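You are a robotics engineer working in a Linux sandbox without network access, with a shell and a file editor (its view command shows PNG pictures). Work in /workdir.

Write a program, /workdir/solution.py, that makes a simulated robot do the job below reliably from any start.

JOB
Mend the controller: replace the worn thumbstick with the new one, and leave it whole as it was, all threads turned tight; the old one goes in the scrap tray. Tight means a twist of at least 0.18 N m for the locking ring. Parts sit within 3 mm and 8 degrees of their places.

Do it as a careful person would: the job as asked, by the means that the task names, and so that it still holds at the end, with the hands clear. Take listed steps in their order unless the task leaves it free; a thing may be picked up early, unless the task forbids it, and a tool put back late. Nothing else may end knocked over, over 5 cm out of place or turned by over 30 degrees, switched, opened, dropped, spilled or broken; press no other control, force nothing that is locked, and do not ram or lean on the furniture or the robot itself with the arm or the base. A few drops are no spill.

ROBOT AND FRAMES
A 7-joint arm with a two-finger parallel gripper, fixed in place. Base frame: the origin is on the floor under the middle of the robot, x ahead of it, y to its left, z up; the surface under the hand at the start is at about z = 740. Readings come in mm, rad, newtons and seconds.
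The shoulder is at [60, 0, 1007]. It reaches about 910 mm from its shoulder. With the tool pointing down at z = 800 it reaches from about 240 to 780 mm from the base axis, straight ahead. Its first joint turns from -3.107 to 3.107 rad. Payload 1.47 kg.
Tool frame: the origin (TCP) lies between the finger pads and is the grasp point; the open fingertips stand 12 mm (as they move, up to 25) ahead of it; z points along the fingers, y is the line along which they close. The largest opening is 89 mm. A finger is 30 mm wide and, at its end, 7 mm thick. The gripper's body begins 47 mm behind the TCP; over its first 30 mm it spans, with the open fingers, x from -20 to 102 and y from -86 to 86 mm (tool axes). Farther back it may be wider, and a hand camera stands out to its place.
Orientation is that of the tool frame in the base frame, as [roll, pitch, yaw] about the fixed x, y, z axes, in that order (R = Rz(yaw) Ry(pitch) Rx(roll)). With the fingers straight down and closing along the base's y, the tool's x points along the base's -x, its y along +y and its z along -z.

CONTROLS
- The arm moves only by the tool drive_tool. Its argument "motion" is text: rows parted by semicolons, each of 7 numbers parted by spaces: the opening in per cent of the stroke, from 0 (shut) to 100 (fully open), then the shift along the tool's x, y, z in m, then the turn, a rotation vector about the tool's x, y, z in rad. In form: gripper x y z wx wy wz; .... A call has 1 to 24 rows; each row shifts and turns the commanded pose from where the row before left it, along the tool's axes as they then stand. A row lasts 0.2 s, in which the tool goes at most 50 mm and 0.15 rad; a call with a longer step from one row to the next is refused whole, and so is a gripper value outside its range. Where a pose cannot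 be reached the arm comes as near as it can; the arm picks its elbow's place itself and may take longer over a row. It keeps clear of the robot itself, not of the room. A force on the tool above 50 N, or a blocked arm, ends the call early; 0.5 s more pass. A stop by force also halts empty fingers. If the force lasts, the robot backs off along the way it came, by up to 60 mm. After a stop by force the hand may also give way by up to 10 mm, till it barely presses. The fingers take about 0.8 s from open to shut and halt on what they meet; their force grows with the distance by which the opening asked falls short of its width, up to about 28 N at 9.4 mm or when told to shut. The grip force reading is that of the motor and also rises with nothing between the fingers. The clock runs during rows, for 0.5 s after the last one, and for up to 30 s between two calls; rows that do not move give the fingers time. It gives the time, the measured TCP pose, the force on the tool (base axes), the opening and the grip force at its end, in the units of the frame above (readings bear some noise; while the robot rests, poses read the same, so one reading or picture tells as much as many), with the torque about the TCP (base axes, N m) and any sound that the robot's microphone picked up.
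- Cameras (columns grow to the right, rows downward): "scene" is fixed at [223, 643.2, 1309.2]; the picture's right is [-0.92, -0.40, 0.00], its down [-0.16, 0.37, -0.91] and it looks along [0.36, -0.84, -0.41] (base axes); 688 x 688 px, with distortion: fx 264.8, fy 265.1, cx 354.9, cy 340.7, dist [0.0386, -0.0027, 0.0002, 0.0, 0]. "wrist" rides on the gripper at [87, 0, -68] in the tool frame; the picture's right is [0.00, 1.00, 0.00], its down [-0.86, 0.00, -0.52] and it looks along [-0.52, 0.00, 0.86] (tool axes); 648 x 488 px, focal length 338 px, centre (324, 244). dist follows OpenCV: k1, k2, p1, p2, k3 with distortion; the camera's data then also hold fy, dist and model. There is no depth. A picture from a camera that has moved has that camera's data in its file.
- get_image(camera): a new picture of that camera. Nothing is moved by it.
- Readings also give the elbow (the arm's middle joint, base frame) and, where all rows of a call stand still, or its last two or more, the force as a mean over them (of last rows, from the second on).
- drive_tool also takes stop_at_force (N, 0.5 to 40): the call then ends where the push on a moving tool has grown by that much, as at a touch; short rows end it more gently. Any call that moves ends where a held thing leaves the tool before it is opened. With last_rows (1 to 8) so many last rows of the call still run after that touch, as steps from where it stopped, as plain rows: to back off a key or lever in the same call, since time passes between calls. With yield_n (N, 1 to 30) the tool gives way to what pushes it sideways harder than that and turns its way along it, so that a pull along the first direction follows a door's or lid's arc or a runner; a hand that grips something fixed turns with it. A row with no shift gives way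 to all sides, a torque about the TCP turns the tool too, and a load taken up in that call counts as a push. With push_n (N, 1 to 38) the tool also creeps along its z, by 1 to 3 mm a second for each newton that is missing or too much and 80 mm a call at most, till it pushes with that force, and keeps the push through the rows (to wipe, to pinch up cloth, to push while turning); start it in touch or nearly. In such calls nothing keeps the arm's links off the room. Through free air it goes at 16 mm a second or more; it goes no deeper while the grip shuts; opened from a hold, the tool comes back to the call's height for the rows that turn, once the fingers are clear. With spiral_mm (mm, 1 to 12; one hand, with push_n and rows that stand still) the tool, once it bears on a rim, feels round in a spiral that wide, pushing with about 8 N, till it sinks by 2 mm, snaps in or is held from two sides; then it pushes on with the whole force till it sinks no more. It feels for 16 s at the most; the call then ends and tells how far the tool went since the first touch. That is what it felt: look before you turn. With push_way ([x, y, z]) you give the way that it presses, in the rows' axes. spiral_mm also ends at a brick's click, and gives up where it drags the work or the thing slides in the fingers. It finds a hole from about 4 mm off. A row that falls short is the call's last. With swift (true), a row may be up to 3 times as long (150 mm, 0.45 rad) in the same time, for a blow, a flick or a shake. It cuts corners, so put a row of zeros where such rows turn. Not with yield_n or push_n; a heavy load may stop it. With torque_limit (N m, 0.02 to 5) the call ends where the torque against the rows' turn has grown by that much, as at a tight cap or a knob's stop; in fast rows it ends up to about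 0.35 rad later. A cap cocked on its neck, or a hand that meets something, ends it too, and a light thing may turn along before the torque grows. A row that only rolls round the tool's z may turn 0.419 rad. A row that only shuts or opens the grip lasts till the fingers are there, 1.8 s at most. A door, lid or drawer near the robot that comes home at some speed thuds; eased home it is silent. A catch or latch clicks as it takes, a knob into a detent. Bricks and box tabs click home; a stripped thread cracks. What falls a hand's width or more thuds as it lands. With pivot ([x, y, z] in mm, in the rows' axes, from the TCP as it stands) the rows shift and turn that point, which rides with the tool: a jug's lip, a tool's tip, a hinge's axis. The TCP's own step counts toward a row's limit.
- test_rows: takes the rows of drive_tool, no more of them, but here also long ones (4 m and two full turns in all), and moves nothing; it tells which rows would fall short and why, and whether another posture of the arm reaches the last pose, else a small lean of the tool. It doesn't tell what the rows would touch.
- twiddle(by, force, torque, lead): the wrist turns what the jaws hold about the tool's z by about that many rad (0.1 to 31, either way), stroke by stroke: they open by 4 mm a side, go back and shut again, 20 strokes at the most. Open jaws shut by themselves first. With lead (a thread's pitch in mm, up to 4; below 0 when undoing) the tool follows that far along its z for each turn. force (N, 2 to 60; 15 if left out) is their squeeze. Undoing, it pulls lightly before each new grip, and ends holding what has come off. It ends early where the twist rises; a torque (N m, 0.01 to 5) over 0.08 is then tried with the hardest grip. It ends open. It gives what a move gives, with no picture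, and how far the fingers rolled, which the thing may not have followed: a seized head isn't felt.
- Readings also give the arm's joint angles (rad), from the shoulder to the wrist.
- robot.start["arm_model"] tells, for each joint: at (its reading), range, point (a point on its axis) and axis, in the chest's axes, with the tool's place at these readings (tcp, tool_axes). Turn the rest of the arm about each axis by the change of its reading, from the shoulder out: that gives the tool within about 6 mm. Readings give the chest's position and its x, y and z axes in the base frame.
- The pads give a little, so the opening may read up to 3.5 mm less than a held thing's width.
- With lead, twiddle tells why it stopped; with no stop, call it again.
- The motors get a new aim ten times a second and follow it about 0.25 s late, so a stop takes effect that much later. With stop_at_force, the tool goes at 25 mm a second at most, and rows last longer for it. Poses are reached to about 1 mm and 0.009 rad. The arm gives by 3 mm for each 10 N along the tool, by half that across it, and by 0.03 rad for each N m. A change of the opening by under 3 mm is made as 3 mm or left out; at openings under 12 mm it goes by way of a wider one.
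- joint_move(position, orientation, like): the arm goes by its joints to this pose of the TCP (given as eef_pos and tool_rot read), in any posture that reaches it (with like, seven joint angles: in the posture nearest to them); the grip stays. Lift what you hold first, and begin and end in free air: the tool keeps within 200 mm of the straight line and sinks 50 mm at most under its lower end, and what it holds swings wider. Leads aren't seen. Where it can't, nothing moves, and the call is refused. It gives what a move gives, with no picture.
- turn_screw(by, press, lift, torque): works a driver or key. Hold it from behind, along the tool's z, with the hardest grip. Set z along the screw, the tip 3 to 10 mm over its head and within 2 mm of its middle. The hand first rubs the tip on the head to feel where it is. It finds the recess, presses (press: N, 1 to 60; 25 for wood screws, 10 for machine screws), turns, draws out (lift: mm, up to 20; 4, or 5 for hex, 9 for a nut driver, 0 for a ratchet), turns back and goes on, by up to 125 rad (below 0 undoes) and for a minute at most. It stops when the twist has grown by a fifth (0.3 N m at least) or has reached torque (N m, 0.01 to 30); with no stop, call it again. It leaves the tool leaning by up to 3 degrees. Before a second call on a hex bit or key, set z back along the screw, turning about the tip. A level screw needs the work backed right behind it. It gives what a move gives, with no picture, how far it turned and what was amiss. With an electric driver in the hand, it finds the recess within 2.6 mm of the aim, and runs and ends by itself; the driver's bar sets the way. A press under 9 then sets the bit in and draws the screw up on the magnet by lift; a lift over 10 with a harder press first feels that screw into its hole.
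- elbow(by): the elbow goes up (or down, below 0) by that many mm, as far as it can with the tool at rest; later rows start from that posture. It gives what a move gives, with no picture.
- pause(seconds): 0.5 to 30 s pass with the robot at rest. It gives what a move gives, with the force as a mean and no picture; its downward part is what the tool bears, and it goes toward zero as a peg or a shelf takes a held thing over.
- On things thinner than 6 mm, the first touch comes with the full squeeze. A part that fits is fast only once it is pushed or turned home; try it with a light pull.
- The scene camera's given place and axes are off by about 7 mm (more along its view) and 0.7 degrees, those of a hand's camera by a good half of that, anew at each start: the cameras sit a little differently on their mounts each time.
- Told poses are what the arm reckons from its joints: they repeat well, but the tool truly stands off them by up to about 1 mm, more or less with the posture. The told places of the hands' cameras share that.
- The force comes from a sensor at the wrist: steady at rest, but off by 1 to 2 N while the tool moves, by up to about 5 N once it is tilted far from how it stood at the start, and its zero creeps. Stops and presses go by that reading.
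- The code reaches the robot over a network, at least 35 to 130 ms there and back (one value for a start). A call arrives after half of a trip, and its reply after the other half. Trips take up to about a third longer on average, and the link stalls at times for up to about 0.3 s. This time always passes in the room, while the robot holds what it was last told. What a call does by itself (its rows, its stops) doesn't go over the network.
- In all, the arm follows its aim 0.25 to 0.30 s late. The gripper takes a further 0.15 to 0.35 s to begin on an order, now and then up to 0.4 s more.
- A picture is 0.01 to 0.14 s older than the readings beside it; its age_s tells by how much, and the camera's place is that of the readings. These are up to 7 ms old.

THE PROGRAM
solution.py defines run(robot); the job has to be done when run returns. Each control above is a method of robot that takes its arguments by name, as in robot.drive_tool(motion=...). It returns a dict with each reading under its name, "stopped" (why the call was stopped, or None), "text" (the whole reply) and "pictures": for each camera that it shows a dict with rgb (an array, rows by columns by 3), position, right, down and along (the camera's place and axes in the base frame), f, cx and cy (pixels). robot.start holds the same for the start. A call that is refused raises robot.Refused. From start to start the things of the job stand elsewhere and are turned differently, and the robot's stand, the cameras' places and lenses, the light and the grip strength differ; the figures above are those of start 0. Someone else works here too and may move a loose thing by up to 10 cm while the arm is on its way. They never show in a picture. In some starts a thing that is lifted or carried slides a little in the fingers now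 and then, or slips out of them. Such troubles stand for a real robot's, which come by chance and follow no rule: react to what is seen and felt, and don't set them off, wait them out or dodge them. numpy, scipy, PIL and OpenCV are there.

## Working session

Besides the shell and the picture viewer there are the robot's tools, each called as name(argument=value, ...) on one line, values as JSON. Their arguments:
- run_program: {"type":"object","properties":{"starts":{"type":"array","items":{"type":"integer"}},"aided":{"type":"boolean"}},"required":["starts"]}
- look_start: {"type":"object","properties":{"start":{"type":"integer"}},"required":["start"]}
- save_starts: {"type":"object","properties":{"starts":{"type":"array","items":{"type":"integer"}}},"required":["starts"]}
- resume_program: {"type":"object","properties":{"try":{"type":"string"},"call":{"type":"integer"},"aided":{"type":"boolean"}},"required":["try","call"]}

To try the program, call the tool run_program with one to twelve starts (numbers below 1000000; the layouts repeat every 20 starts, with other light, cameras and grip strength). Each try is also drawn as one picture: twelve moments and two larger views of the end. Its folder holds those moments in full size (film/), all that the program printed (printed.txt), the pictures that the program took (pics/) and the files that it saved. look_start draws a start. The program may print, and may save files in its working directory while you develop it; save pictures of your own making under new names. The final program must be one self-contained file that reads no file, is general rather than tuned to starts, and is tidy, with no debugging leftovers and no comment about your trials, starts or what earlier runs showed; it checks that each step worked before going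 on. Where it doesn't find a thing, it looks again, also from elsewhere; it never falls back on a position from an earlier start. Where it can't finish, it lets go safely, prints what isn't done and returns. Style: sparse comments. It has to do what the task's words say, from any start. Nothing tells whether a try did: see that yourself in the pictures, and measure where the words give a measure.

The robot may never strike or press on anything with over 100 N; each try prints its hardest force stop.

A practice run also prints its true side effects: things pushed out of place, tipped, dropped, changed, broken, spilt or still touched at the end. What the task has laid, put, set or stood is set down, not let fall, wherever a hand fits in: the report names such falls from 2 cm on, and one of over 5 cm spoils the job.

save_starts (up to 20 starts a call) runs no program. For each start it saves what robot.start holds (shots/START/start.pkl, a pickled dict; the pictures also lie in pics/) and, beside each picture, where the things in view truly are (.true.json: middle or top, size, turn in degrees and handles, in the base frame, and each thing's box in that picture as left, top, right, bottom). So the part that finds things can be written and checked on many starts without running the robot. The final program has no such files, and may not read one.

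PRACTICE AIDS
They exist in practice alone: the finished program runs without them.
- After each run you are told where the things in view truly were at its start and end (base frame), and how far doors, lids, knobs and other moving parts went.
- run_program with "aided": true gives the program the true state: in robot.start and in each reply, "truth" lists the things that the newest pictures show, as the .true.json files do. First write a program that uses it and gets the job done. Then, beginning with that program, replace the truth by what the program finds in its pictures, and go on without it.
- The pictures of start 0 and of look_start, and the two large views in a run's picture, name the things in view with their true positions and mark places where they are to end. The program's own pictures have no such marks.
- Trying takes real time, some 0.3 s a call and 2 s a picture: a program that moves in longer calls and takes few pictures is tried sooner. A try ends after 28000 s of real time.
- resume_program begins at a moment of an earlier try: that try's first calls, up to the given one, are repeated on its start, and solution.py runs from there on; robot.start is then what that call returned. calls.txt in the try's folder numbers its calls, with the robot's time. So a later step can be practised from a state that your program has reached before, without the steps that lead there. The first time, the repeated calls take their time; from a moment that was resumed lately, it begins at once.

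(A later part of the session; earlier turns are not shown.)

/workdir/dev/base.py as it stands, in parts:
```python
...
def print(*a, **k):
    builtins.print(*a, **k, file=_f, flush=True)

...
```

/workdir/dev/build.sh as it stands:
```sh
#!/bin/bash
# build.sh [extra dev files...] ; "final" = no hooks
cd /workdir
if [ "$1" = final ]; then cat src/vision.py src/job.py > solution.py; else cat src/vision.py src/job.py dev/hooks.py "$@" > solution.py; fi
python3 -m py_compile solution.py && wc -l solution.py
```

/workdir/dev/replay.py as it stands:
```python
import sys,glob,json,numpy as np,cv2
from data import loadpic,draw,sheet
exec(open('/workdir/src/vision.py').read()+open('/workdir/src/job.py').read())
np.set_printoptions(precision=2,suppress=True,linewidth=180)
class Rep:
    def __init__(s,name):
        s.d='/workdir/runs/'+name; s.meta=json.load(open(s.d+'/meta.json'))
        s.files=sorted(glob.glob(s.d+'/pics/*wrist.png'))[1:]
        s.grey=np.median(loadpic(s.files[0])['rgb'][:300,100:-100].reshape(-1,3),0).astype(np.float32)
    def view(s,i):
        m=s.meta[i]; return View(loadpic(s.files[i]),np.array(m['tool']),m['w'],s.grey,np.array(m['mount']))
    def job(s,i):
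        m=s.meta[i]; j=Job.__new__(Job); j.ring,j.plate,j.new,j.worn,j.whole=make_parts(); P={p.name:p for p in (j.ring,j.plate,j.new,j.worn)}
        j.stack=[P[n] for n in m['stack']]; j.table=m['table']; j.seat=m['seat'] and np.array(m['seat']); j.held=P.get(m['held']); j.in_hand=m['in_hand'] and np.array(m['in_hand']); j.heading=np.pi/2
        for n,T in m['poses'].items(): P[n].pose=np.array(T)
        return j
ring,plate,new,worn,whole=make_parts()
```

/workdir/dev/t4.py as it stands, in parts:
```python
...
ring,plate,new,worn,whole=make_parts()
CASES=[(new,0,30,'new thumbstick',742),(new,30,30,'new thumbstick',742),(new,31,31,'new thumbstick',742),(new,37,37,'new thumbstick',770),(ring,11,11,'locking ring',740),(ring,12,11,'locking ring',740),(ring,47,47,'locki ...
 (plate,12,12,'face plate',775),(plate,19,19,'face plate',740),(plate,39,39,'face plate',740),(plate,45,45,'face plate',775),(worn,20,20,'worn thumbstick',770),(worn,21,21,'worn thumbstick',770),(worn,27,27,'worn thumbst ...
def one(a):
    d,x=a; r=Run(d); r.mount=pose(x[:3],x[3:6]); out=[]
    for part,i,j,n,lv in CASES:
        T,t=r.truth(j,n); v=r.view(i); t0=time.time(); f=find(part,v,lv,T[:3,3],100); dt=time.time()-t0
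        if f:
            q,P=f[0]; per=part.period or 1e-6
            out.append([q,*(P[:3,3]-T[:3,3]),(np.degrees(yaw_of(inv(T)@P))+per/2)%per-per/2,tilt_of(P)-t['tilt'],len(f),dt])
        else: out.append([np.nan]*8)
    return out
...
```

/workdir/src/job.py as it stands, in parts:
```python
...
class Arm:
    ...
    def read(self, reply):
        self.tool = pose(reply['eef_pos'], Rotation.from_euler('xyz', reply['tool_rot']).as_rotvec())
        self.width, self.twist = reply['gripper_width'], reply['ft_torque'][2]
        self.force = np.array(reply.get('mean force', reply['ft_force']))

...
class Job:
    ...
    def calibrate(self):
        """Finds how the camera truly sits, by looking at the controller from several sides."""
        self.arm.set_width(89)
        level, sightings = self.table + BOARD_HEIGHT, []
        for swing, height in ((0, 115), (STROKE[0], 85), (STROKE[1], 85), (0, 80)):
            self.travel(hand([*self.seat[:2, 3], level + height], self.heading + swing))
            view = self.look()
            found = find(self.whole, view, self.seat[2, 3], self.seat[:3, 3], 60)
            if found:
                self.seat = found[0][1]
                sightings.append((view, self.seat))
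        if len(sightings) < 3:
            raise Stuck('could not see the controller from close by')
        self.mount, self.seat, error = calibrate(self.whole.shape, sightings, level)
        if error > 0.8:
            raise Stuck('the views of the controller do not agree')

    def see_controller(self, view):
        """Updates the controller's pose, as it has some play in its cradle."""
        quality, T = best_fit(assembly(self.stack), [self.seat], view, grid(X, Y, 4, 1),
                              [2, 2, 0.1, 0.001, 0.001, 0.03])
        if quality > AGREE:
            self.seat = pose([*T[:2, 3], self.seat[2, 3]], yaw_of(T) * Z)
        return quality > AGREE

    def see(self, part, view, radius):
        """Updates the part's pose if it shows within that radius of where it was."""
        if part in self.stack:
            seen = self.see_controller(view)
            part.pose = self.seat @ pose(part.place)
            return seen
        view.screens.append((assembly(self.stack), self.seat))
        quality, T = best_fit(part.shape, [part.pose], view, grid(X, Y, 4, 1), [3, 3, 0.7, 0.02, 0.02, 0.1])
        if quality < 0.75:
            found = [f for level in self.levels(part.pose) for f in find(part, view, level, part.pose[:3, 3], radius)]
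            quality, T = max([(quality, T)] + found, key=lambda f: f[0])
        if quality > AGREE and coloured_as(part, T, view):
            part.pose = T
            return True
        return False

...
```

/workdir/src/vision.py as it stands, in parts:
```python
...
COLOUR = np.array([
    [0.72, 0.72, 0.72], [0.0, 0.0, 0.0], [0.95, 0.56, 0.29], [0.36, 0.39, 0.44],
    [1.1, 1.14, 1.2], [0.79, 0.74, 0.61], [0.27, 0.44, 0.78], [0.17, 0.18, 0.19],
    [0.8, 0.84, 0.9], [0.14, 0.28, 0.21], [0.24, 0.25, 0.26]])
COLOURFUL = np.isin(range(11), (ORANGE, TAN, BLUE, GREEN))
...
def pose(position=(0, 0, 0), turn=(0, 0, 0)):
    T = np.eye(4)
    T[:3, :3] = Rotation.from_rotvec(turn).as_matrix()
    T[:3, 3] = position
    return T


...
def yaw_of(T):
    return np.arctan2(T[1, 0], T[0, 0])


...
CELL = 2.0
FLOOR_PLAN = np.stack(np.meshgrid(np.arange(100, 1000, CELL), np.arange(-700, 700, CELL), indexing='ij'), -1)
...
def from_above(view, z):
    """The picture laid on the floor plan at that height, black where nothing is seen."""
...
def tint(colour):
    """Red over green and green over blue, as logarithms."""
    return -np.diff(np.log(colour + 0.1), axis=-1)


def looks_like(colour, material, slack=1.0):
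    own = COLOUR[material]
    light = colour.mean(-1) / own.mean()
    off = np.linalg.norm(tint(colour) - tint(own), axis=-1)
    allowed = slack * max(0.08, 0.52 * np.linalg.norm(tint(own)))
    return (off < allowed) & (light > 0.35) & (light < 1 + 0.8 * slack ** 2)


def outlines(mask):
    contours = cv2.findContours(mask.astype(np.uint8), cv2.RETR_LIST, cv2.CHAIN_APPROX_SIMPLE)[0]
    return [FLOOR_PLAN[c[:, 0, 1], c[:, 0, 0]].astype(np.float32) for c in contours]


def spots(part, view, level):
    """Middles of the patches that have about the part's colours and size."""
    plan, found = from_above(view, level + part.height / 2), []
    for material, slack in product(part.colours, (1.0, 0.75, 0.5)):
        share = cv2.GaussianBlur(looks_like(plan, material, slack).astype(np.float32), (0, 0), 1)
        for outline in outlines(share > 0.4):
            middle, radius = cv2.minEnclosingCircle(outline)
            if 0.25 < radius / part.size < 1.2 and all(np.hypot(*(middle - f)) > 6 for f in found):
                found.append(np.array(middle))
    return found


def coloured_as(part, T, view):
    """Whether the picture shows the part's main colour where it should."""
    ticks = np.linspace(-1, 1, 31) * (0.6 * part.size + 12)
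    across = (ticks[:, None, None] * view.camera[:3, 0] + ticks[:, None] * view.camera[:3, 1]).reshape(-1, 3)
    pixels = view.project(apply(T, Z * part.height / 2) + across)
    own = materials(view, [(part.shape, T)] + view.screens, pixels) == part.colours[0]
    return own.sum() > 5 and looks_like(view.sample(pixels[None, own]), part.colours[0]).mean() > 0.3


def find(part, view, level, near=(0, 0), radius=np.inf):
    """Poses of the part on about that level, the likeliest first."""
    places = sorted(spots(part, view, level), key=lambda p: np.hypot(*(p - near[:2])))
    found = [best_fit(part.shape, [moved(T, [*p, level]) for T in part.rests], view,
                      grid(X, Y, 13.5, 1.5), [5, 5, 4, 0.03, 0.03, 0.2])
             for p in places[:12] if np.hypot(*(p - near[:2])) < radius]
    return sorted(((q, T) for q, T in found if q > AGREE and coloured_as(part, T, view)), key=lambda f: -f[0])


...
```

```bash
cd /workdir; python3 - <<'EOF'
s=open('src/vision.py').read()
a=s.index('def looks_like'); b=s.index('def outlines')
s=s[:a]+'''def looks_like(colour, material, strictness=0.0):
    own, light = tint(COLOUR[material]), colour.mean(-1) / COLOUR[material].mean()
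    if not COLOURFUL[material]:
        return (np.linalg.norm(tint(colour) - own, axis=-1) < 0.085) & (light > 0.3) & (light < 1.9 - 0.8 * strictness)
    along, aside = np.moveaxis(tint(colour) @ [[own[0], -own[1]], [own[1], own[0]]] / (own @ own), -1, 0)
    return (along > 0.42 + 0.45 * strictness) & (along < 1.8) & (abs(aside) < 0.1 + 0.3 * along)


'''+s[b:]
a=s.index('def spots'); b=s.index('def coloured_as')
s=s[:a]+'''def spots(part, view, level):
    """Middles of the patches that have about the part's colours and size."""
    plan, found = from_above(view, level + part.height / 2), []
    main = FLOOR_PLAN[looks_like(plan, part.colours[0])]
    for material, strictness in product(part.colours, (0, 0.5, 1)):
        share = cv2.GaussianBlur(looks_like(plan, material, strictness).astype(np.float32), (0, 0), 1)
        for outline in outlines(share > 0.4):
            middle, radius = cv2.minEnclosingCircle(outline)
            if (0.25 < radius / part.size < 1.2 and all(np.hypot(*(middle - f)) > 6 for f in found)
                    and np.sum(np.hypot(*(main - middle).T) < part.size) * CELL ** 2 > 0.1 * part.size ** 2):
                found.append(np.array(middle))
    return found


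'''+s[b:]
s=s.replace('''    places = sorted(spots(part, view, level), key=lambda p: np.hypot(*(p - near[:2])))
''','').replace("for p in places[:12] if","for p in spots(part, view, level) if")
open('src/vision.py','w').write(s)
EOF
cd dev; cat > t5.py <<'EOF'
from replay import *
import time
r=Rep('017_start0')
for i in range(3):
    v=r.view(i); t=time.time(); print(len(spots(new,v,744)),[(round(float(q),2),T[:3,3]) for q,T in find(new,v,744)],time.time()-t)
EOF
export OMP_NUM_THREADS=1 OPENBLAS_NUM_THREADS=1; python3 t5.py; sed -i "s/T,t=r.truth(j,n); v=r.view(i)/T,t=r.truth(j,n); T[2,3]+=.4; v=r.view(i)/; s/(ring,12,11,'locking ring',740),//" t4.py; python3 t4.py | cut -c1-130
```

```text
7 [(1.0, array([523.59, 254.55, 738.54])), (1.0, array([523.63, 254.5 , 738.42]))] 1.2348124980926514
8 [(1.0, array([523.05, 255.83, 738.41])), (1.0, array([523.04, 255.84, 738.43])), (0.51, array([497.84, 147.45, 754.3 ]))] 1.3906488418579102
8 [(1.0, array([521.97, 258.3 , 740.93]))] 1.3012781143188477
new t 0 miss bad 10 11 18 20 30 33
    mean [ 1.    2.61 -1.31 -6.38 -0.03  0.66  1.37  0.32] sd [0.   1.08 1.44 1.66 0.38 0.55] qmin 1.00
new t 30 miss bad 10 15 18 20 30
    mean [ 1.    0.17 -1.17 -1.57 -0.06  0.3   2.    0.43] sd [0.   0.49 0.71 0.76 0.4  0.12] qmin 0.98
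new t 31 miss bad
    mean [ 0.99  0.16 -0.95 -0.89 -0.13  0.44  2.    0.49] sd [0.01 0.36 0.68 0.4  0.34 0.2 ] qmin 0.96
new t 37 miss 18 bad 8
    mean [ 0.83  0.05 -1.2   0.57  0.12  2.96  2.39  1.1 ] sd [0.09 0.56 0.78 0.69 0.37 0.84] qmin 0.66
locki 11 miss bad
    mean [ 0.93  0.12 -0.38  0.3  -0.    0.3   1.    0.13] sd [0.01 0.43 0.71 0.68 0.   0.15] qmin 0.91
locki 47 miss bad
    mean [ 0.92 -0.15  0.43  0.93 -0.    0.23  1.4   0.16] sd [0.03 0.54 0.56 0.34 0.   0.1 ] qmin 0.86
locki 53 miss 18 bad
    mean [0.78 0.43 0.27 0.85 0.   0.36 1.46 0.16] sd [0.02 0.64 0.81 0.75 0.   0.68] qmin 0.73
face  12 miss bad
    mean [ 0.82  0.07 -0.79 -0.96  0.37  0.28  2.56  0.85] sd [0.02 0.38 0.67 0.22 0.37 0.1 ] qmin 0.77
face  19 miss bad
    mean [ 0.94  0.22 -0.09  0.39  0.34  0.24  1.28  0.33] sd [0.02 0.53 0.59 0.27 0.27 0.1 ] qmin 0.90
face  39 miss 10 14 15 2 6 22 23 25 26 28 30 bad 33 35 49
    mean [ 0.87 -0.2  -0.35 -0.36  0.29  0.67  1.18  0.37] sd [0.03 0.62 0.48 0.21 0.67 0.4 ] qmin 0.83
face  45 miss bad
    mean [ 0.81  0.42 -0.7  -0.47  0.38  0.23  1.6   0.71] sd [0.03 0.57 0.54 0.48 0.3  0.23] qmin 0.74
worn  20 miss bad 10 14 15 22
    mean [ 0.84 -0.3  -0.51  1.15 -0.11  3.4   1.14  0.27] sd [0.05 0.67 0.81 0.8  0.5  0.7 ] qmin 0.70
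worn  21 miss bad 10 14 16 6 8 9 22 23 28 34 49
    mean [ 0.8  -0.11 -2.3  -0.77  0.28  3.25  1.07  0.26] sd [0.06 0.51 0.49 0.47 0.26 0.84] qmin 0.72
worn  27 miss 3 10 11 13 14 15 16 18 2 5 6 8 9 20 22 23 25 26 28 29 30 33 34 35 49 bad
```

```bash
cd /workdir; sed -i 's/\[3, 3, 0.7, 0.02, 0.02, 0.1\]/[3, 3, 2, 0.02, 0.02, 0.1]/' src/job.py; dev/build.sh
```

```text
1093 solution.py
```

run_program(starts=[0], aided=true)

```text
start 0: the program ran to its end; ended at 134 s after 58 calls; force stops 0; side effects: none; picture: runs/018_start0/film.png
truly, at the start (base frame, mm): new thumbstick middle [528.0, 260.0, 759.0], turned -98.0 degrees; face plate middle [625.0, 150.0, 784.0], turned -90.0 degrees; locking ring middle [625.0, 150.0, 777.0], turned -90.0 degrees; worn thumbstick middle [630.0, 150.0, 785.0], turned -90.0 degrees; scrap tray top [625.0, -70.0, 744.0], turned -90.0 degrees; scrap tray middle [625.0, -70.0, 752.0], turned -90.0 degrees
truly, at the end (base frame, mm): new thumbstick middle [528.0, 260.0, 759.0], turned -98.0 degrees; face plate middle [625.0, 149.0, 784.0], turned -90.0 degrees; locking ring middle [508.0, 20.0, 746.0], turned -42.0 degrees; worn thumbstick middle [629.0, 150.0, 785.0], turned -90.0 degrees; scrap tray top [625.0, -70.0, 744.0], turned -90.0 degrees; controller body middle [587.0, 149.0, 763.0], turned -90.0 degrees; scrap tray middle [625.0, -70.0, 752.0], turned -90.0 degrees; spares tray middle [528.0, 260.0, 746.0], turned -104.0 degrees; leaflet middle [859.0, 93.0, 873.0], turned -96.0 degrees
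EXC ly(T, Z * (part.waist if tilt_of(T) < 135 else 5))
                                        ~~~~~~~^^^
  File "solution.py", line 90, in tilt_of
    return np.degrees(np.arccos(np.clip(T[2, 2], -1, 1)))
                                        ~^^^^^^
TypeError: 'NoneType' object is not subscriptable
```

```bash
cd /workdir; python3 - <<'EOF'
s=open('src/job.py').read()
s=s.replace('''        self.mount, self.seat, error = calibrate(self.whole.shape, sightings, level)
''','''        self.mount, seat, error = calibrate(self.whole.shape, sightings, level)
        self.set_seat(seat)
''')
s=s.replace('''    def see_controller(self, view):''','''    def set_seat(self, seat):
        self.seat = seat
        for part in self.stack:
            part.pose = seat @ pose(part.place)

    def see_controller(self, view):''')
s=s.replace("            self.seat = pose([*T[:2, 3], self.seat[2, 3]], yaw_of(T) * Z)","            self.set_seat(pose([*T[:2, 3], self.seat[2, 3]], yaw_of(T) * Z))")
s=s.replace('''            seen = self.see_controller(view)
            part.pose = self.seat @ pose(part.place)
            return seen
''','''            return self.see_controller(view)
''')
open('src/job.py','w').write(s)
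EOF
dev/build.sh; grep -v pic runs/018_start0/log.txt | sed -n '5,20p;34,62p' | cut -c1-210
```

```text
1097 solution.py
   #6 t20 [508.3, 20.3, 786.5] [3.141, -0.002, 1.579] e [0.3 0.3 0.3] F [0.1, 0.0, 0.1] T [0.01, 0.01, 0.01] w 0.0 
   #7 t24 [507.9, 19.7, 764.4] [3.14, -0.002, 1.579] e [-0.1 -0.3 14.2] F [-0.3, 0.0, 0.4] T [-0.01, 0.0, 0.0] w 0.0 stop_at_force=2.5 STOP stopped in row 17: touch
  touch_table  [] 740.1999999999999
   #8 t26 [507.3, 19.9, 852.4] [-3.14, 0.003, 1.577] e [-0.6  0.2  0.2] F [-0.5, 0.1, 0.5] T [-0.02, -0.06, 0.0] w 88.8 
   #9 t27 [619.7, 146.8, 884.1] [-3.138, 0.003, 1.577] e [ 0.5  0.8 -1.1] F [0.0, 0.0, -0.1] T [0.0, -0.01, 0.0] w 88.8 
   #11 t30 [619.5, 149.8, 854.5] [3.14, 0.007, 0.701] e [ 0.5  0.1 -0.7] F [-0.2, 0.2, 0.1] T [-0.03, -0.03, 0.0] w 88.8 
   #13 t35 [621.7, 154.3, 854.1] [-3.136, 0.0, 2.8] e [ 0.4  0.2 -1.1] F [-0.3, 0.1, 0.0] T [-0.01, -0.03, 0.01] w 88.8 
   #15 t38 [622.8, 144.4, 851.4] [-3.137, 0.004, 1.578] e [ 0.4  0.4 -0.8] F [0.1, 0.2, 0.2] T [-0.03, 0.01, 0.01] w 88.8 
   #16 t39 [622.6, 144.3, 849.1] [-3.137, 0.004, 1.579] e [ 0.2  0.3 -1.1] F [-0.1, 0.2, 0.3] T [-0.02, -0.01, 0.0] w 88.8 
  calibrate  [0.99, 0.94, 0.98, 0.95] ('[624.9 149.5 770.2] y0.5 t0.0', array([ 5.09,  0.61, -2.91]), 'ERR [-0.1 -0.5  0.2] yaw 0.5 tilt 0.0/0')
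UNSCREW
   #18 t41 [622.8, 144.2, 851.2] [-3.137, 0.004, 1.579] e [ 0.4  0.2 -1. ] F [0.0, 0.3, 0.1] T [-0.04, 0.01, 0.0] w 69.9 
   #19 t43 [624.8, 149.2, 850.6] [-3.14, 0.003, 0.705] e [-0.1 -0.3 -1.6] F [-0.2, 0.1, 0.0] T [-0.01, -0.03, 0.01] w 69.9 
   #20 t44 [625.4, 149.8, 828.1] [-3.14, 0.003, 0.707] e [ 0.5  0.3 -0.5] F [-0.1, 0.1, 0.2] T [-0.02, -0.02, -0.02] w 69.9 
   #21 t46 [624.9, 149.5, 808.0] [-3.14, 0.003, 0.707] e [-0.  -0.  -0.6] F [0.0, 0.1, 0.1] T [-0.01, 0.01, 0.0] w 69.9 stop_at_force=5 
   #22 t48 [624.7, 149.8, 798.7] [3.14, -0.005, 0.7] e [-0.2  0.3  0.1] F [0.1, 0.3, 0.1] T [-0.04, 0.02, 0.0] w 69.9 stop_at_force=5 
   #36 t86 [625.0, 149.6, 799.4] [-3.136, 0.003, 2.806] e [0.1 0.1 0.2] F [-0.2, 0.8, 0.0] T [0.02, -0.04, 0.01] w 56.4 
   #37 t87 [625.1, 149.3, 799.3] [-3.136, 0.003, 2.805] e [ 0.2 -0.2  0.1] F [-0.16, 0.41, -0.03] T [-0.04, -0.01, 0.01] w 68.3 
   #38 t91 [624.7, 150.1, 798.3] [3.136, 0.009, 0.709] e [-0.2  0.6 -0.3] F [-0.1, 0.6, -0.1] T [-0.06, -0.01, 0.01] w 68.3 
   #39 t93 [624.8, 149.3, 798.2] [3.14, 0.007, 0.707] e [-0.1 -0.2 -0.4] F [0.02, 0.35, 0.25] T [-0.06, 0.01, 0.01] w 55.7 
   #40 t97 [624.9, 149.6, 799.0] [-3.136, 0.005, 2.8] e [-0.   0.1 -0.2] F [-0.2, 0.6, 0.1] T [0.01, -0.04, 0.0] w 55.7 
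   #41 t98 [624.9, 149.6, 799.1] [-3.136, 0.005, 2.8] e [-0.   0.1 -0.1] F [-0.2, 0.3, 0.06] T [-0.03, -0.01, 0.0] w 68.1 
   #42 t102 [625.2, 148.7, 798.3] [-3.142, 0.006, 0.704] e [ 0.3 -0.8 -0.3] F [-0.1, 0.4, 0.0] T [-0.04, -0.02, 0.01] w 68.1 
   #43 t104 [625.3, 148.9, 799.5] [-3.141, 0.005, 0.707] e [ 0.4 -0.6  0.9] F [-0.68, 0.36, 1.47] T [-0.04, -0.01, 0.0] w 56.4 
   #44 t108 [625.0, 149.6, 800.2] [-3.14, 0.002, 2.805] e [0.1 0.1 1. ] F [-1.0, 1.4, 3.1] T [0.06, -0.06, -0.03] w 56.4 
   #45 t109 [624.7, 149.8, 799.0] [3.141, 0.002, 2.805] e [-0.2  0.3 -0.2] F [-0.37, 0.5, 0.98] T [-0.06, -0.03, 0.0] w 68.3 
   #46 t113 [624.8, 150.0, 798.5] [-3.141, 0.003, 0.707] e [-0.1  0.5 -0.1] F [-0.3, 0.4, 0.2] T [-0.04, -0.04, 0.0] w 68.3 
   #47 t115 [624.7, 149.6, 798.8] [-3.141, 0.003, 0.707] e [-0.2  0.1  0.2] F [-0.25, 0.29, 0.24] T [-0.03, -0.03, 0.0] w 56.4 
   #48 t119 [625.0, 148.8, 799.3] [-3.138, 0.003, 2.805] e [ 0.1 -0.7  0.1] F [-0.1, 0.3, 0.1] T [-0.03, -0.01, 0.0] w 56.4 
   #49 t121 [624.8, 148.9, 804.5] [-3.138, 0.004, 2.801] e [-0.1 -0.6  0.3] F [-0.32, 0.24, -0.2] T [-0.01, -0.04, 0.0] w 56.4 
PARK locking ring
   #50 t122 [624.5, 148.8, 852.4] [-3.138, 0.004, 2.801] e [-0.4 -0.6  0.2] F [-0.3, 0.2, 0.0] T [-0.03, -0.04, 0.0] w 56.4 
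   #51 t125 [507.5, 19.6, 852.9] [3.142, 0.005, 1.583] e [-0.4 -0.4  0.7] F [-0.2, 0.1, 0.0] T [-0.01, -0.02, 0.0] w 56.4 
   #52 t126 [508.3, 18.9, 800.3] [3.142, 0.005, 1.585] e [ 0.4 -1.1  0.9] F [-0.3, 0.0, -0.1] T [0.01, -0.05, 0.02] w 56.4 
  see_in_hand True [0.99] (array([ 0.1, -0.4, -0.2]), array([-0.1,  0.2]), 'ERR [-0.1 -0.1  0.2] yaw 0.0 tilt 0.3/0')
   #54 t127 [508.4, 18.9, 787.7] [3.142, 0.005, 1.585] e [ 0.1 -1.4  1.1] F [-0.2, 0.2, 0.2] T [-0.02, -0.03, 0.0] w 56.4 
   #55 t132 [508.4, 20.2, 764.2] [-3.141, 0.005, 1.576] e [ 0.1 -0.1 15.6] F [-0.3, 0.2, 0.6] T [-0.03, -0.03, 0.01] w 56.4 stop_at_force=3.5 STOP stopped in row 19: touch
   #56 t133 [508.4, 20.3, 764.1] [-3.141, 0.005, 1.576] e [ 0.   0.1 -0.1] F [-0.24, 0.23, 0.23] T [0.0, -0.03, 0.01] w 70.8 
   #57 t134 [508.7, 20.5, 814.6] [-3.141, 0.005, 1.576] e [0.3 0.  0.4] F [-0.3, 0.3, -0.1] T [-0.04, -0.05, 0.0] w 70.8 
  see locking ring True [0.92] ('[508.1  19.8 739.8] y-69.6 t0.2', 'ERR [ 0.1 -0.2  0. ] yaw 0.0 tilt 0.2/0')
 = park True
PICK face plate
Traceback (most recent call last):
  File "solution.py", line 1091, in run
    try: _run(_Proxy(robot))
```

run_program(starts=[0], aided=true)

```text
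start 0: the program ran to its end; ended at 377 s after 207 calls; force stops 0; side effects: none; picture: runs/019_start0/film.png
truly, at the start (base frame, mm): new thumbstick middle [528.0, 260.0, 759.0], turned -98.0 degrees; face plate middle [625.0, 150.0, 784.0], turned -90.0 degrees; locking ring middle [625.0, 150.0, 777.0], turned -90.0 degrees; worn thumbstick middle [630.0, 150.0, 785.0], turned -90.0 degrees; scrap tray top [625.0, -70.0, 744.0], turned -90.0 degrees; scrap tray middle [625.0, -70.0, 752.0], turned -90.0 degrees
truly, at the end (base frame, mm): new thumbstick middle [629.0, 149.0, 785.0], turned -93.0 degrees; face plate middle [624.0, 149.0, 784.0], turned -94.0 degrees; locking ring middle [624.0, 149.0, 777.0], turned -53.0 degrees; worn thumbstick middle [625.0, -72.0, 759.0], turned -88.0 degrees; scrap tray top [625.0, -70.0, 744.0], turned -90.0 degrees; scrap tray middle [625.0, -70.0, 752.0], turned -90.0 degrees; controller body middle [586.0, 151.0, 763.0], turned -92.0 degrees; leaflet middle [859.0, 93.0, 873.0], turned -96.0 degrees; spares tray middle [528.0, 260.0, 746.0], turned -104.0 degrees
The controller is mended.
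```

```bash
cd /workdir && ls && cat dev/build.sh && wc -l src/*.py dev/hooks.py && cat src/vision.py
```

```text
__pycache__
dev
pics
runs
shots
solution.py
src
start0
tmp
#!/bin/bash
# build.sh [extra dev files...] ; "final" = no hooks
cd /workdir
if [ "$1" = final ]; then cat src/vision.py src/job.py > solution.py; else cat src/vision.py src/job.py dev/hooks.py "$@" > solution.py; fi
python3 -m py_compile solution.py && wc -l solution.py
  595 src/job.py
  435 src/vision.py
   67 dev/hooks.py
 1097 total
from contextlib import suppress
from dataclasses import dataclass
from itertools import chain, product

import cv2
import numpy as np
from scipy.spatial.transform import Rotation

# Lengths are in mm, poses are 4 x 4 matrices.

# ---------------------------------------------------------------- shapes

OPEN, HIDDEN, ORANGE, DARK, WHITE, TAN, BLUE, BLACK, SHELL, GREEN, FRAME = range(11)
COLOUR = np.array([
    [0.72, 0.72, 0.72], [0.0, 0.0, 0.0], [0.95, 0.56, 0.29], [0.36, 0.39, 0.44],
    [1.1, 1.14, 1.2], [0.79, 0.74, 0.61], [0.27, 0.44, 0.78], [0.17, 0.18, 0.19],
    [0.8, 0.84, 0.9], [0.14, 0.28, 0.21], [0.24, 0.25, 0.26]])
COLOURFUL = np.isin(range(11), (ORANGE, TAN, BLUE, GREEN))

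# A shape is a list of prisms: (material, bottom, top, outline, hole or None).
# An outline is a circle (x, y, radius) or a rectangle (x, y, half x, half y).
RING = [(ORANGE, 0, 8.5, (0, 0, 28.1), (0, 0, 25.8)),
        (ORANGE, 8.5, 11.45, (0, 0, 28.1), (0, 0, 21.65)),
        (ORANGE, 11.45, 12.35, (0, 0, 27.25), (0, 0, 21.65))]
PLATE = [(DARK, 0, 3.15, (0, 0, 20.5), None),
         (DARK, 3.15, 4.65, (0, 0, 24.3), None),
         (DARK, 4.65, 14.7, (0, 0, 21.2), None),
         (DARK, 14.7, 15.7, (0, 0, 20.4), None),
         (HIDDEN, 14.7, 15.8, (5, 0, 9.6), None),
         (WHITE, 15.7, 17.9, (-12.1, 7.05, 4.05), None),
         (WHITE, 15.7, 17.9, (-12.1, -7.05, 4.05), None)]
NECK = [(HIDDEN, -20, -0.2, (0, 0, 30), None),
        (SHELL, -0.1, 0, (0, 0, 28), (0, 0, 21.5)),
        (SHELL, 0, 7.7, (0, 0, 24.1), (0, 0, 21.75)),
        (GREEN, -0.1, 0, (0, 0, 21.5), None),
        (FRAME, 0, 4.3, (5, 0, 11.65, 11.65), (5, 0, 9.65, 9.65)),
        (HIDDEN, 0, 2, (-13, 7.5, 3.5), None),
        (HIDDEN, 0, 2, (-13, -7.5, 3.5), None)]


def stick_shape(base, cap):
    return [(base, 0, 10.5, (0, 0, 8.9, 8.9), None),
            (cap, 10.5, 21.6, (0, 0, 5.65), None),
            (cap, 21.6, 28.4, (0, 0, 7.8), None),
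            (cap, 28.4, 29.2, (0, 0, 7.05), None)]


def shifted(shape, x, z):
    def move(outline):
        return outline and (outline[0] + x, *outline[1:])
    return [(m, lo + z, hi + z, move(outer), move(hole)) for m, lo, hi, outer, hole in shape]


def tip_ahead(width):
    return float(np.interp(width, [0, 16, 27, 43, 49, 57, 65, 76, 89],
                           [24.2, 25.1, 25.2, 23.8, 23, 21.6, 20, 16.8, 12.2]))


def finger_shape(width):
    tip = tip_ahead(width)
    return [prism for side in (-1, 1) for prism in (
        (HIDDEN, tip - 38, tip + 0.7, (0, side * (width / 2 + 4), 12, 4.3), None),
        (HIDDEN, -60, tip - 19, (0, side * (width / 2 + 20), 16, 14), None))]


# ---------------------------------------------------------------- poses

def pose(position=(0, 0, 0), turn=(0, 0, 0)):
    T = np.eye(4)
    T[:3, :3] = Rotation.from_rotvec(turn).as_matrix()
    T[:3, 3] = position
    return T


def apply(T, points):
    return points @ T[:3, :3].T + T[:3, 3]


def moved(T, shift):
    T = T.copy()
    T[:3, 3] += shift
    return T


def yaw_of(T):
    return np.arctan2(T[1, 0], T[0, 0])


def tilt_of(T):
    return np.degrees(np.arccos(np.clip(T[2, 2], -1, 1)))


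inv = np.linalg.inv


# ---------------------------------------------------------------- edge fitting

class View:
    """A wrist picture, scaled so that the table is neutral grey of value 1."""

    def __init__(self, picture, tool, width, grey, mount):
        self.image = cv2.GaussianBlur(picture['rgb'].astype(np.float32), (0, 0), 0.7) / grey
        self.told = np.eye(4)
        self.told[:3] = np.transpose([picture[k] for k in ('right', 'down', 'along', 'position')])
        self.camera = self.told @ mount
        self.f, self.centre = picture['f'], np.array([picture['cx'], picture['cy']]) - 0.5
        self.tool = tool
        self.screens = [(finger_shape(width), tool)]

    def project(self, points, camera=None):
        q = apply(inv(self.camera if camera is None else camera), points)
        return self.centre + self.f * q[..., :2] / q[..., 2:]

    def rays(self, pixels):
        q = (np.asarray(pixels, float) - self.centre) / self.f
        return np.concatenate([q, np.ones_like(q[..., :1])], -1) @ self.camera[:3, :3].T

    def on_level(self, pixels, z):
        d, eye = self.rays(pixels), self.camera[:3, 3]
        return eye + d * (z - eye[2]) / d[..., 2:]

    def sample(self, pixels):
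        return cv2.remap(self.image, pixels.astype(np.float32), None, cv2.INTER_LINEAR,
                         borderMode=cv2.BORDER_REPLICATE)


def slab(origin, d, low, high):
    d = np.where(abs(d) < 1e-9, 1e-9, d)
    a, b = (low - origin) / d, (high - origin) / d
    return np.minimum(a, b), np.maximum(a, b)


def crossing(eye, d, outline):
    """Where rays enter and leave an endless prism."""
    x, y = eye[0] - outline[0], eye[1] - outline[1]
    if len(outline) == 4:
        a = slab(x, d[:, 0], -outline[2], outline[2])
        b = slab(y, d[:, 1], -outline[3], outline[3])
        return np.maximum(a[0], b[0]), np.minimum(a[1], b[1])
    a = d[:, 0] ** 2 + d[:, 1] ** 2 + 1e-12
    mid = -(x * d[:, 0] + y * d[:, 1]) / a
    gap = mid ** 2 - (x * x + y * y - outline[2] ** 2) / a
    half = np.sign(gap) * np.sqrt(abs(gap))
    return mid - half, mid + half


def materials(view, scene, pixels):
    """The material that each pixel should show."""
    rays = view.rays(pixels)
    depth, label = np.full(len(rays), np.inf), np.full(len(rays), OPEN)
    for shape, T in scene:
        eye, d = apply(inv(T), view.camera[:3, 3]), rays @ T[:3, :3]
        for material, low, high, outline, hole in shape:
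            a, b = slab(eye[2], d[:, 2], low, high), crossing(eye, d, outline)
            enter, leave = np.maximum(a[0], b[0]), np.minimum(a[1], b[1])
            if hole:
                c = crossing(eye, d, hole)
                enter = np.where((c[0] < enter) & (enter < c[1]), c[1], enter)
            hit = (enter < leave) & (enter < depth) & (enter > 0)
            depth[hit], label[hit] = enter[hit], material
    return label


def wire(shape, eye, spacing):
    """Points and tangents along all lines of a shape that may show as edges."""
    points, tangents = [], []

    def line(a, b):
        a, b = np.array(a, float), np.array(b, float)
        n = int(np.linalg.norm(b - a) / spacing)
        points.append(a + (b - a) * (np.arange(n)[:, None] + 0.5) / max(n, 1))
        tangents.append(np.tile((b - a) / np.linalg.norm(b - a), (n, 1)))

    for material, low, high, *outlines in shape:
        for x, y, *size in filter(None, outlines if material != HIDDEN else ()):
            if len(size) == 2:
                posts = [(x + i * size[0], y + j * size[1]) for i, j in ((1, 1), (-1, 1), (-1, -1), (1, -1))]
                for z in (low, high):
                    for k in range(4):
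                        line((*posts[k - 1], z), (*posts[k], z))
            else:
                a = np.linspace(0, 2 * np.pi, int(2 * np.pi * size[0] / spacing), endpoint=False)
                for z in (low, high):
                    points.append(np.c_[x + size[0] * np.cos(a), y + size[0] * np.sin(a), 0 * a + z])
                    tangents.append(np.c_[-np.sin(a), np.cos(a), 0 * a])
                facing = np.arctan2(eye[1] - y, eye[0] - x)
                aside = np.arccos(min(1, size[0] / (np.hypot(eye[0] - x, eye[1] - y) + 1e-9)))
                posts = [(x + size[0] * np.cos(facing + s), y + size[0] * np.sin(facing + s))
                         for s in (-aside, aside)]
            for post in posts:
                line((*post, low), (*post, high))
    return np.vstack(points), np.vstack(tangents)


def edges(shape, T, view, spacing=1.0):
    """Visible borders between materials: points, picture normals and colour weights."""
    points, tangents = wire(shape, apply(inv(T), view.camera[:3, 3]), spacing)
    pixels = view.project(apply(T, points))
    along = view.project(apply(T, points + 0.1 * tangents)) - pixels
    normals = along[:, ::-1] * [1, -1] / (np.linalg.norm(along, axis=1)[:, None] + 1e-9)
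    probes = np.vstack([pixels + s * normals for s in (-2, -0.03, 0.03, 2)])
    far_a, a, b, far_b = materials(view, [(shape, T)] + view.screens, probes).reshape(4, -1)
    size = np.array(view.image.shape[1::-1])
    keep = ((a != b) & (a == far_a) & (b == far_b) & (a != HIDDEN) & (b != HIDDEN)
            & (pixels > 4).all(1) & (pixels < size - 5).all(1))
    a, b = a[keep], b[keep]
    step = COLOUR[b] - COLOUR[a]
    weights = step - (0.85 * (COLOURFUL[a] | COLOURFUL[b]) * step.mean(1))[:, None]
    weights /= (weights * step).sum(1, keepdims=True)
    return points[keep], normals[keep], weights


def contrast(view, pixels, normals, weights, half):
    """The colour step across each edge, as a share of the expected step."""
    step = view.sample(pixels + half * normals) - view.sample(pixels - half * normals)
    return (step * weights).sum(-1)


def search(shape, T, view, shifts):
    """The best of the given shifts of a pose, with its score from 0 to 1."""
    points, normals, weights = edges(shape, T, view, 2.0)
    if len(points) < 8:
        return 0.0, T
    pixels = view.project(apply(T, points) + shifts[:, None])
    scores = np.clip(contrast(view, pixels, normals, weights, 2.0) / 0.6, -0.3, 1).mean(1)
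    return scores.max(), moved(T, shifts[scores.argmax()])


def match(shape, T, view, reach):
    """Pairs edge points with the edges near them; also gives how many were looked for."""
    points, normals, weights = edges(shape, T, view)
    if not len(points):
        return points, normals, normals, 0
    pixels = view.project(apply(T, points))
    steps = np.arange(-reach - 0.5, reach + 0.6, 0.5)
    c = contrast(view, pixels + steps[:, None, None] * normals, normals, weights, 1.0)
    peaks = (c[1:-1] >= c[:-2]) & (c[1:-1] > c[2:]) & (c[1:-1] > 0.1)
    rank = peaks * np.minimum(c[1:-1], 0.5) / (1 + (steps[1:-1, None] / reach) ** 2)
    k, i = rank.argmax(0) + 1, np.arange(len(points))
    left, mid, right = c[k - 1, i], c[k, i], c[k + 1, i]
    offset = steps[k] + 0.25 * (right - left) / np.maximum(2 * mid - left - right, 1e-6)
    found = peaks.any(0)
    return points[found], normals[found], (pixels + offset[:, None] * normals)[found], len(points)


def solve(residual, x, spread, scale):
    """Robust least squares, with a prior of the given spread about zero."""
    for _ in range(4):
        r = residual(x * spread)
        J = np.transpose([(residual((x + 1e-3 * e) * spread) - r) / 1e-3 for e in np.eye(len(x))])
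        JW = J.T / (1 + (r / scale) ** 2) ** 2
        x = x - np.linalg.solve(JW @ J + np.eye(len(x)), JW @ r + x)
    return x


def misfit(view, T, pairs, camera=None):
    points, normals, seen, _ = pairs
    return ((view.project(apply(T, points), camera) - seen) * normals).sum(1)


def fit(shape, guess, view, spread):
    """Refines a pose; gives the share of the edges that agree with it, and the pose."""
    def unpack(v):
        return pose(guess[:3, 3] + v[:3], v[3:]) @ moved(guess, -guess[:3, 3])

    x, spread = np.zeros(6), np.array(spread)
    for reach in (5, 4, 3, 2, 2):
        pairs = match(shape, unpack(x * spread), view, reach)
        x = solve(lambda v: misfit(view, unpack(v), pairs), x, spread, reach / 2)
    T = unpack(x * spread)
    return np.sum(abs(misfit(view, T, pairs)) < 1) / max(30, pairs[3]), T


def grid(first, second, reach, step):
    ticks = np.arange(-reach, reach + 0.1, step)
    return (ticks[:, None, None] * first + ticks[:, None] * second).reshape(-1, 3)


def best_fit(shape, guesses, view, shifts, spread, tries=3):
    found = sorted((search(shape, T, view, shifts) for T in guesses), key=lambda f: -f[0])
    fits = [fit(shape, T, view, spread) for score, T in found[:tries] if score > 0.2]
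    return max(fits, key=lambda f: f[0], default=(0.0, None))


def calibrate(shape, sightings, level):
    """The camera's true place on the hand, from views of one upright thing at a known level."""
    pairs = [match(shape, T, view, 2) for view, T in sightings]
    x, y = np.mean([T[:2, 3] for _, T in sightings], 0)
    start = pose([x, y, level], [0, 0, yaw_of(sightings[-1][1])])
    spread = np.array([5, 5, 8, 0.007, 0.007, 0.007, 10, 10, 0.1])

    def unpack(v):
        return pose(v[:3], v[3:6]), start @ pose([v[6], v[7], 0], [0, 0, v[8]])

    def residual(v):
        mount, T = unpack(v)
        return np.concatenate([misfit(view, T, p, view.told @ mount) for (view, _), p in zip(sightings, pairs)])

    x = np.zeros(9)
    for scale in (100, 5, 1):
        x = solve(residual, x, spread, scale)
    return (*unpack(x * spread), np.median(abs(residual(x * spread))))


# ---------------------------------------------------------------- finding things

CELL = 2.0
FLOOR_PLAN = np.stack(np.meshgrid(np.arange(100, 1000, CELL), np.arange(-700, 700, CELL), indexing='ij'), -1)
X, Y, Z = np.eye(3)


def from_above(view, z):
    """The picture laid on the floor plan at that height, black where nothing is seen."""
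    points = np.dstack([FLOOR_PLAN, np.full(FLOOR_PLAN.shape[:2], z)])
    pixels = view.project(points)
    ahead = (points - view.camera[:3, 3]) @ view.camera[:3, 2] > 1
    seen = ahead & (pixels > 0).all(-1) & (pixels < view.image.shape[1::-1]).all(-1)
    return view.sample(np.where(seen[..., None], pixels, 0)) * seen[..., None]


def tint(colour):
    """Red over green and green over blue, as logarithms."""
    return -np.diff(np.log(colour + 0.1), axis=-1)


def looks_like(colour, material, strictness=0.0):
    own, light = tint(COLOUR[material]), colour.mean(-1) / COLOUR[material].mean()
    if not COLOURFUL[material]:
        return (np.linalg.norm(tint(colour) - own, axis=-1) < 0.085) & (light > 0.3) & (light < 1.9 - 0.8 * strictness)
    along, aside = np.moveaxis(tint(colour) @ [[own[0], -own[1]], [own[1], own[0]]] / (own @ own), -1, 0)
    return (along > 0.42 + 0.45 * strictness) & (along < 1.8) & (abs(aside) < 0.1 + 0.3 * along)


def outlines(mask):
    contours = cv2.findContours(mask.astype(np.uint8), cv2.RETR_LIST, cv2.CHAIN_APPROX_SIMPLE)[0]
    return [FLOOR_PLAN[c[:, 0, 1], c[:, 0, 0]].astype(np.float32) for c in contours]


def spots(part, view, level):
    """Middles of the patches that have about the part's colours and size."""
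    plan, found = from_above(view, level + part.height / 2), []
    main = FLOOR_PLAN[looks_like(plan, part.colours[0])]
    for material, strictness in product(part.colours, (0, 0.5, 1)):
        share = cv2.GaussianBlur(looks_like(plan, material, strictness).astype(np.float32), (0, 0), 1)
        for outline in outlines(share > 0.4):
            middle, radius = cv2.minEnclosingCircle(outline)
            if (0.25 < radius / part.size < 1.2 and all(np.hypot(*(middle - f)) > 6 for f in found)
                    and np.sum(np.hypot(*(main - middle).T) < part.size) * CELL ** 2 > 0.1 * part.size ** 2):
                found.append(np.array(middle))
    return found


def coloured_as(part, T, view):
    """Whether the picture shows the part's main colour where it should."""
    ticks = np.linspace(-1, 1, 31) * (0.6 * part.size + 12)
    across = (ticks[:, None, None] * view.camera[:3, 0] + ticks[:, None] * view.camera[:3, 1]).reshape(-1, 3)
    pixels = view.project(apply(T, Z * part.height / 2) + across)
    own = materials(view, [(part.shape, T)] + view.screens, pixels) == part.colours[0]
    return own.sum() > 5 and looks_like(view.sample(pixels[None, own]), part.colours[0]).mean() > 0.3


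def find(part, view, level, near=(0, 0), radius=np.inf):
    """Poses of the part on about that level, the likeliest first."""
    found = [best_fit(part.shape, [moved(T, [*p, level]) for T in part.rests], view,
                      grid(X, Y, 13.5, 1.5), [5, 5, 4, 0.03, 0.03, 0.2])
             for p in spots(part, view, level) if np.hypot(*(p - near[:2])) < radius]
    return sorted(((q, T) for q, T in found if q > AGREE and coloured_as(part, T, view)), key=lambda f: -f[0])


def find_tray(view, table):
    """The outline of the red tray, if it is in full view."""
    tints = tint(from_above(view, table + 18))
    for outline in outlines((tints[..., 0] > 0.45) & (tints[..., 1] < 0.3)):
        box = cv2.minAreaRect(outline)
        if 75 < min(box[1]) < 125 and 95 < max(box[1]) < 150:
            return cv2.boxPoints(box)
    return None


def bare_table(view, table):
    plan = from_above(view, table)
    light = cv2.GaussianBlur(plan.mean(-1), (0, 0), 1)
    rough = cv2.morphologyEx(np.log(light + 0.1), cv2.MORPH_GRADIENT, np.ones((3, 3)))
    plain = (abs(tint(plan)) < 0.1).all(-1) & (light > 0.5) & (rough < 0.08)
    _, labels, stats, _ = cv2.connectedComponentsWithStats(plain.astype(np.uint8), connectivity=4)
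    return plain & (labels == stats[:, cv2.CC_STAT_AREA][1:].argmax() + 1 if plain.any() else plain)


# ---------------------------------------------------------------- the parts

AGREE = 0.5


def turns(step, span=360):
    return [pose(turn=np.radians(a) * Z) for a in range(0, span, step)]


@dataclass(eq=False)
class Part:
    name: str
    shape: list
    colours: tuple
    size: float
    height: float
    rests: list                 # the ways in which it can lie on a level
    width: float = 0.0          # between the pads
    waist: float = 0.0          # height at which it is gripped
    bite: float = 0.0           # how far the fingertips reach past the waist
    entry: float = 0.0          # height over its place from which it may touch
    place: tuple = (0, 0, 0)    # on the controller, from the middle of the circuit board
    period: float = 0.0         # of its symmetry; 0 if it is round
    pose: np.ndarray = None


def make_stick(name, base, cap):
    lying = pose([-12, 0, 9], np.radians(92) * Y)
    on_cap = pose([0, 0, 29.2], np.pi * X)
    rests = turns(15, 90) + [T @ lying for T in turns(15)] + [T @ on_cap for T in turns(30, 90)]
    return Part(name, stick_shape(base, cap), (base, cap), 22, 18, rests,
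                width=15.6, waist=25, bite=11.5, entry=7, place=(5, 0, 0.4), period=np.pi / 2)


def make_parts():
    ring = Part('locking ring', RING, (ORANGE,), 57, 12, [pose(), pose([0, 0, 12.35], np.pi * X)],
                width=56, waist=6, bite=3.3, entry=12, place=(0, 0, 1))
    plate = Part('face plate', PLATE, (DARK,), 46, 20, turns(15),
                 width=42.3, waist=11, bite=3.8, entry=26, place=(0, 0, 5), period=2 * np.pi)
    new = make_stick('new thumbstick', BLUE, BLACK)
    worn = make_stick('worn thumbstick', TAN, TAN)
    whole = Part('controller', assembly([worn, plate, ring]), (ORANGE,), 57, 16, turns(15))
    return ring, plate, new, worn, whole


def assembly(parts):
    return NECK + [prism for part in parts for prism in shifted(part.shape, part.place[0], part.place[2])]
```

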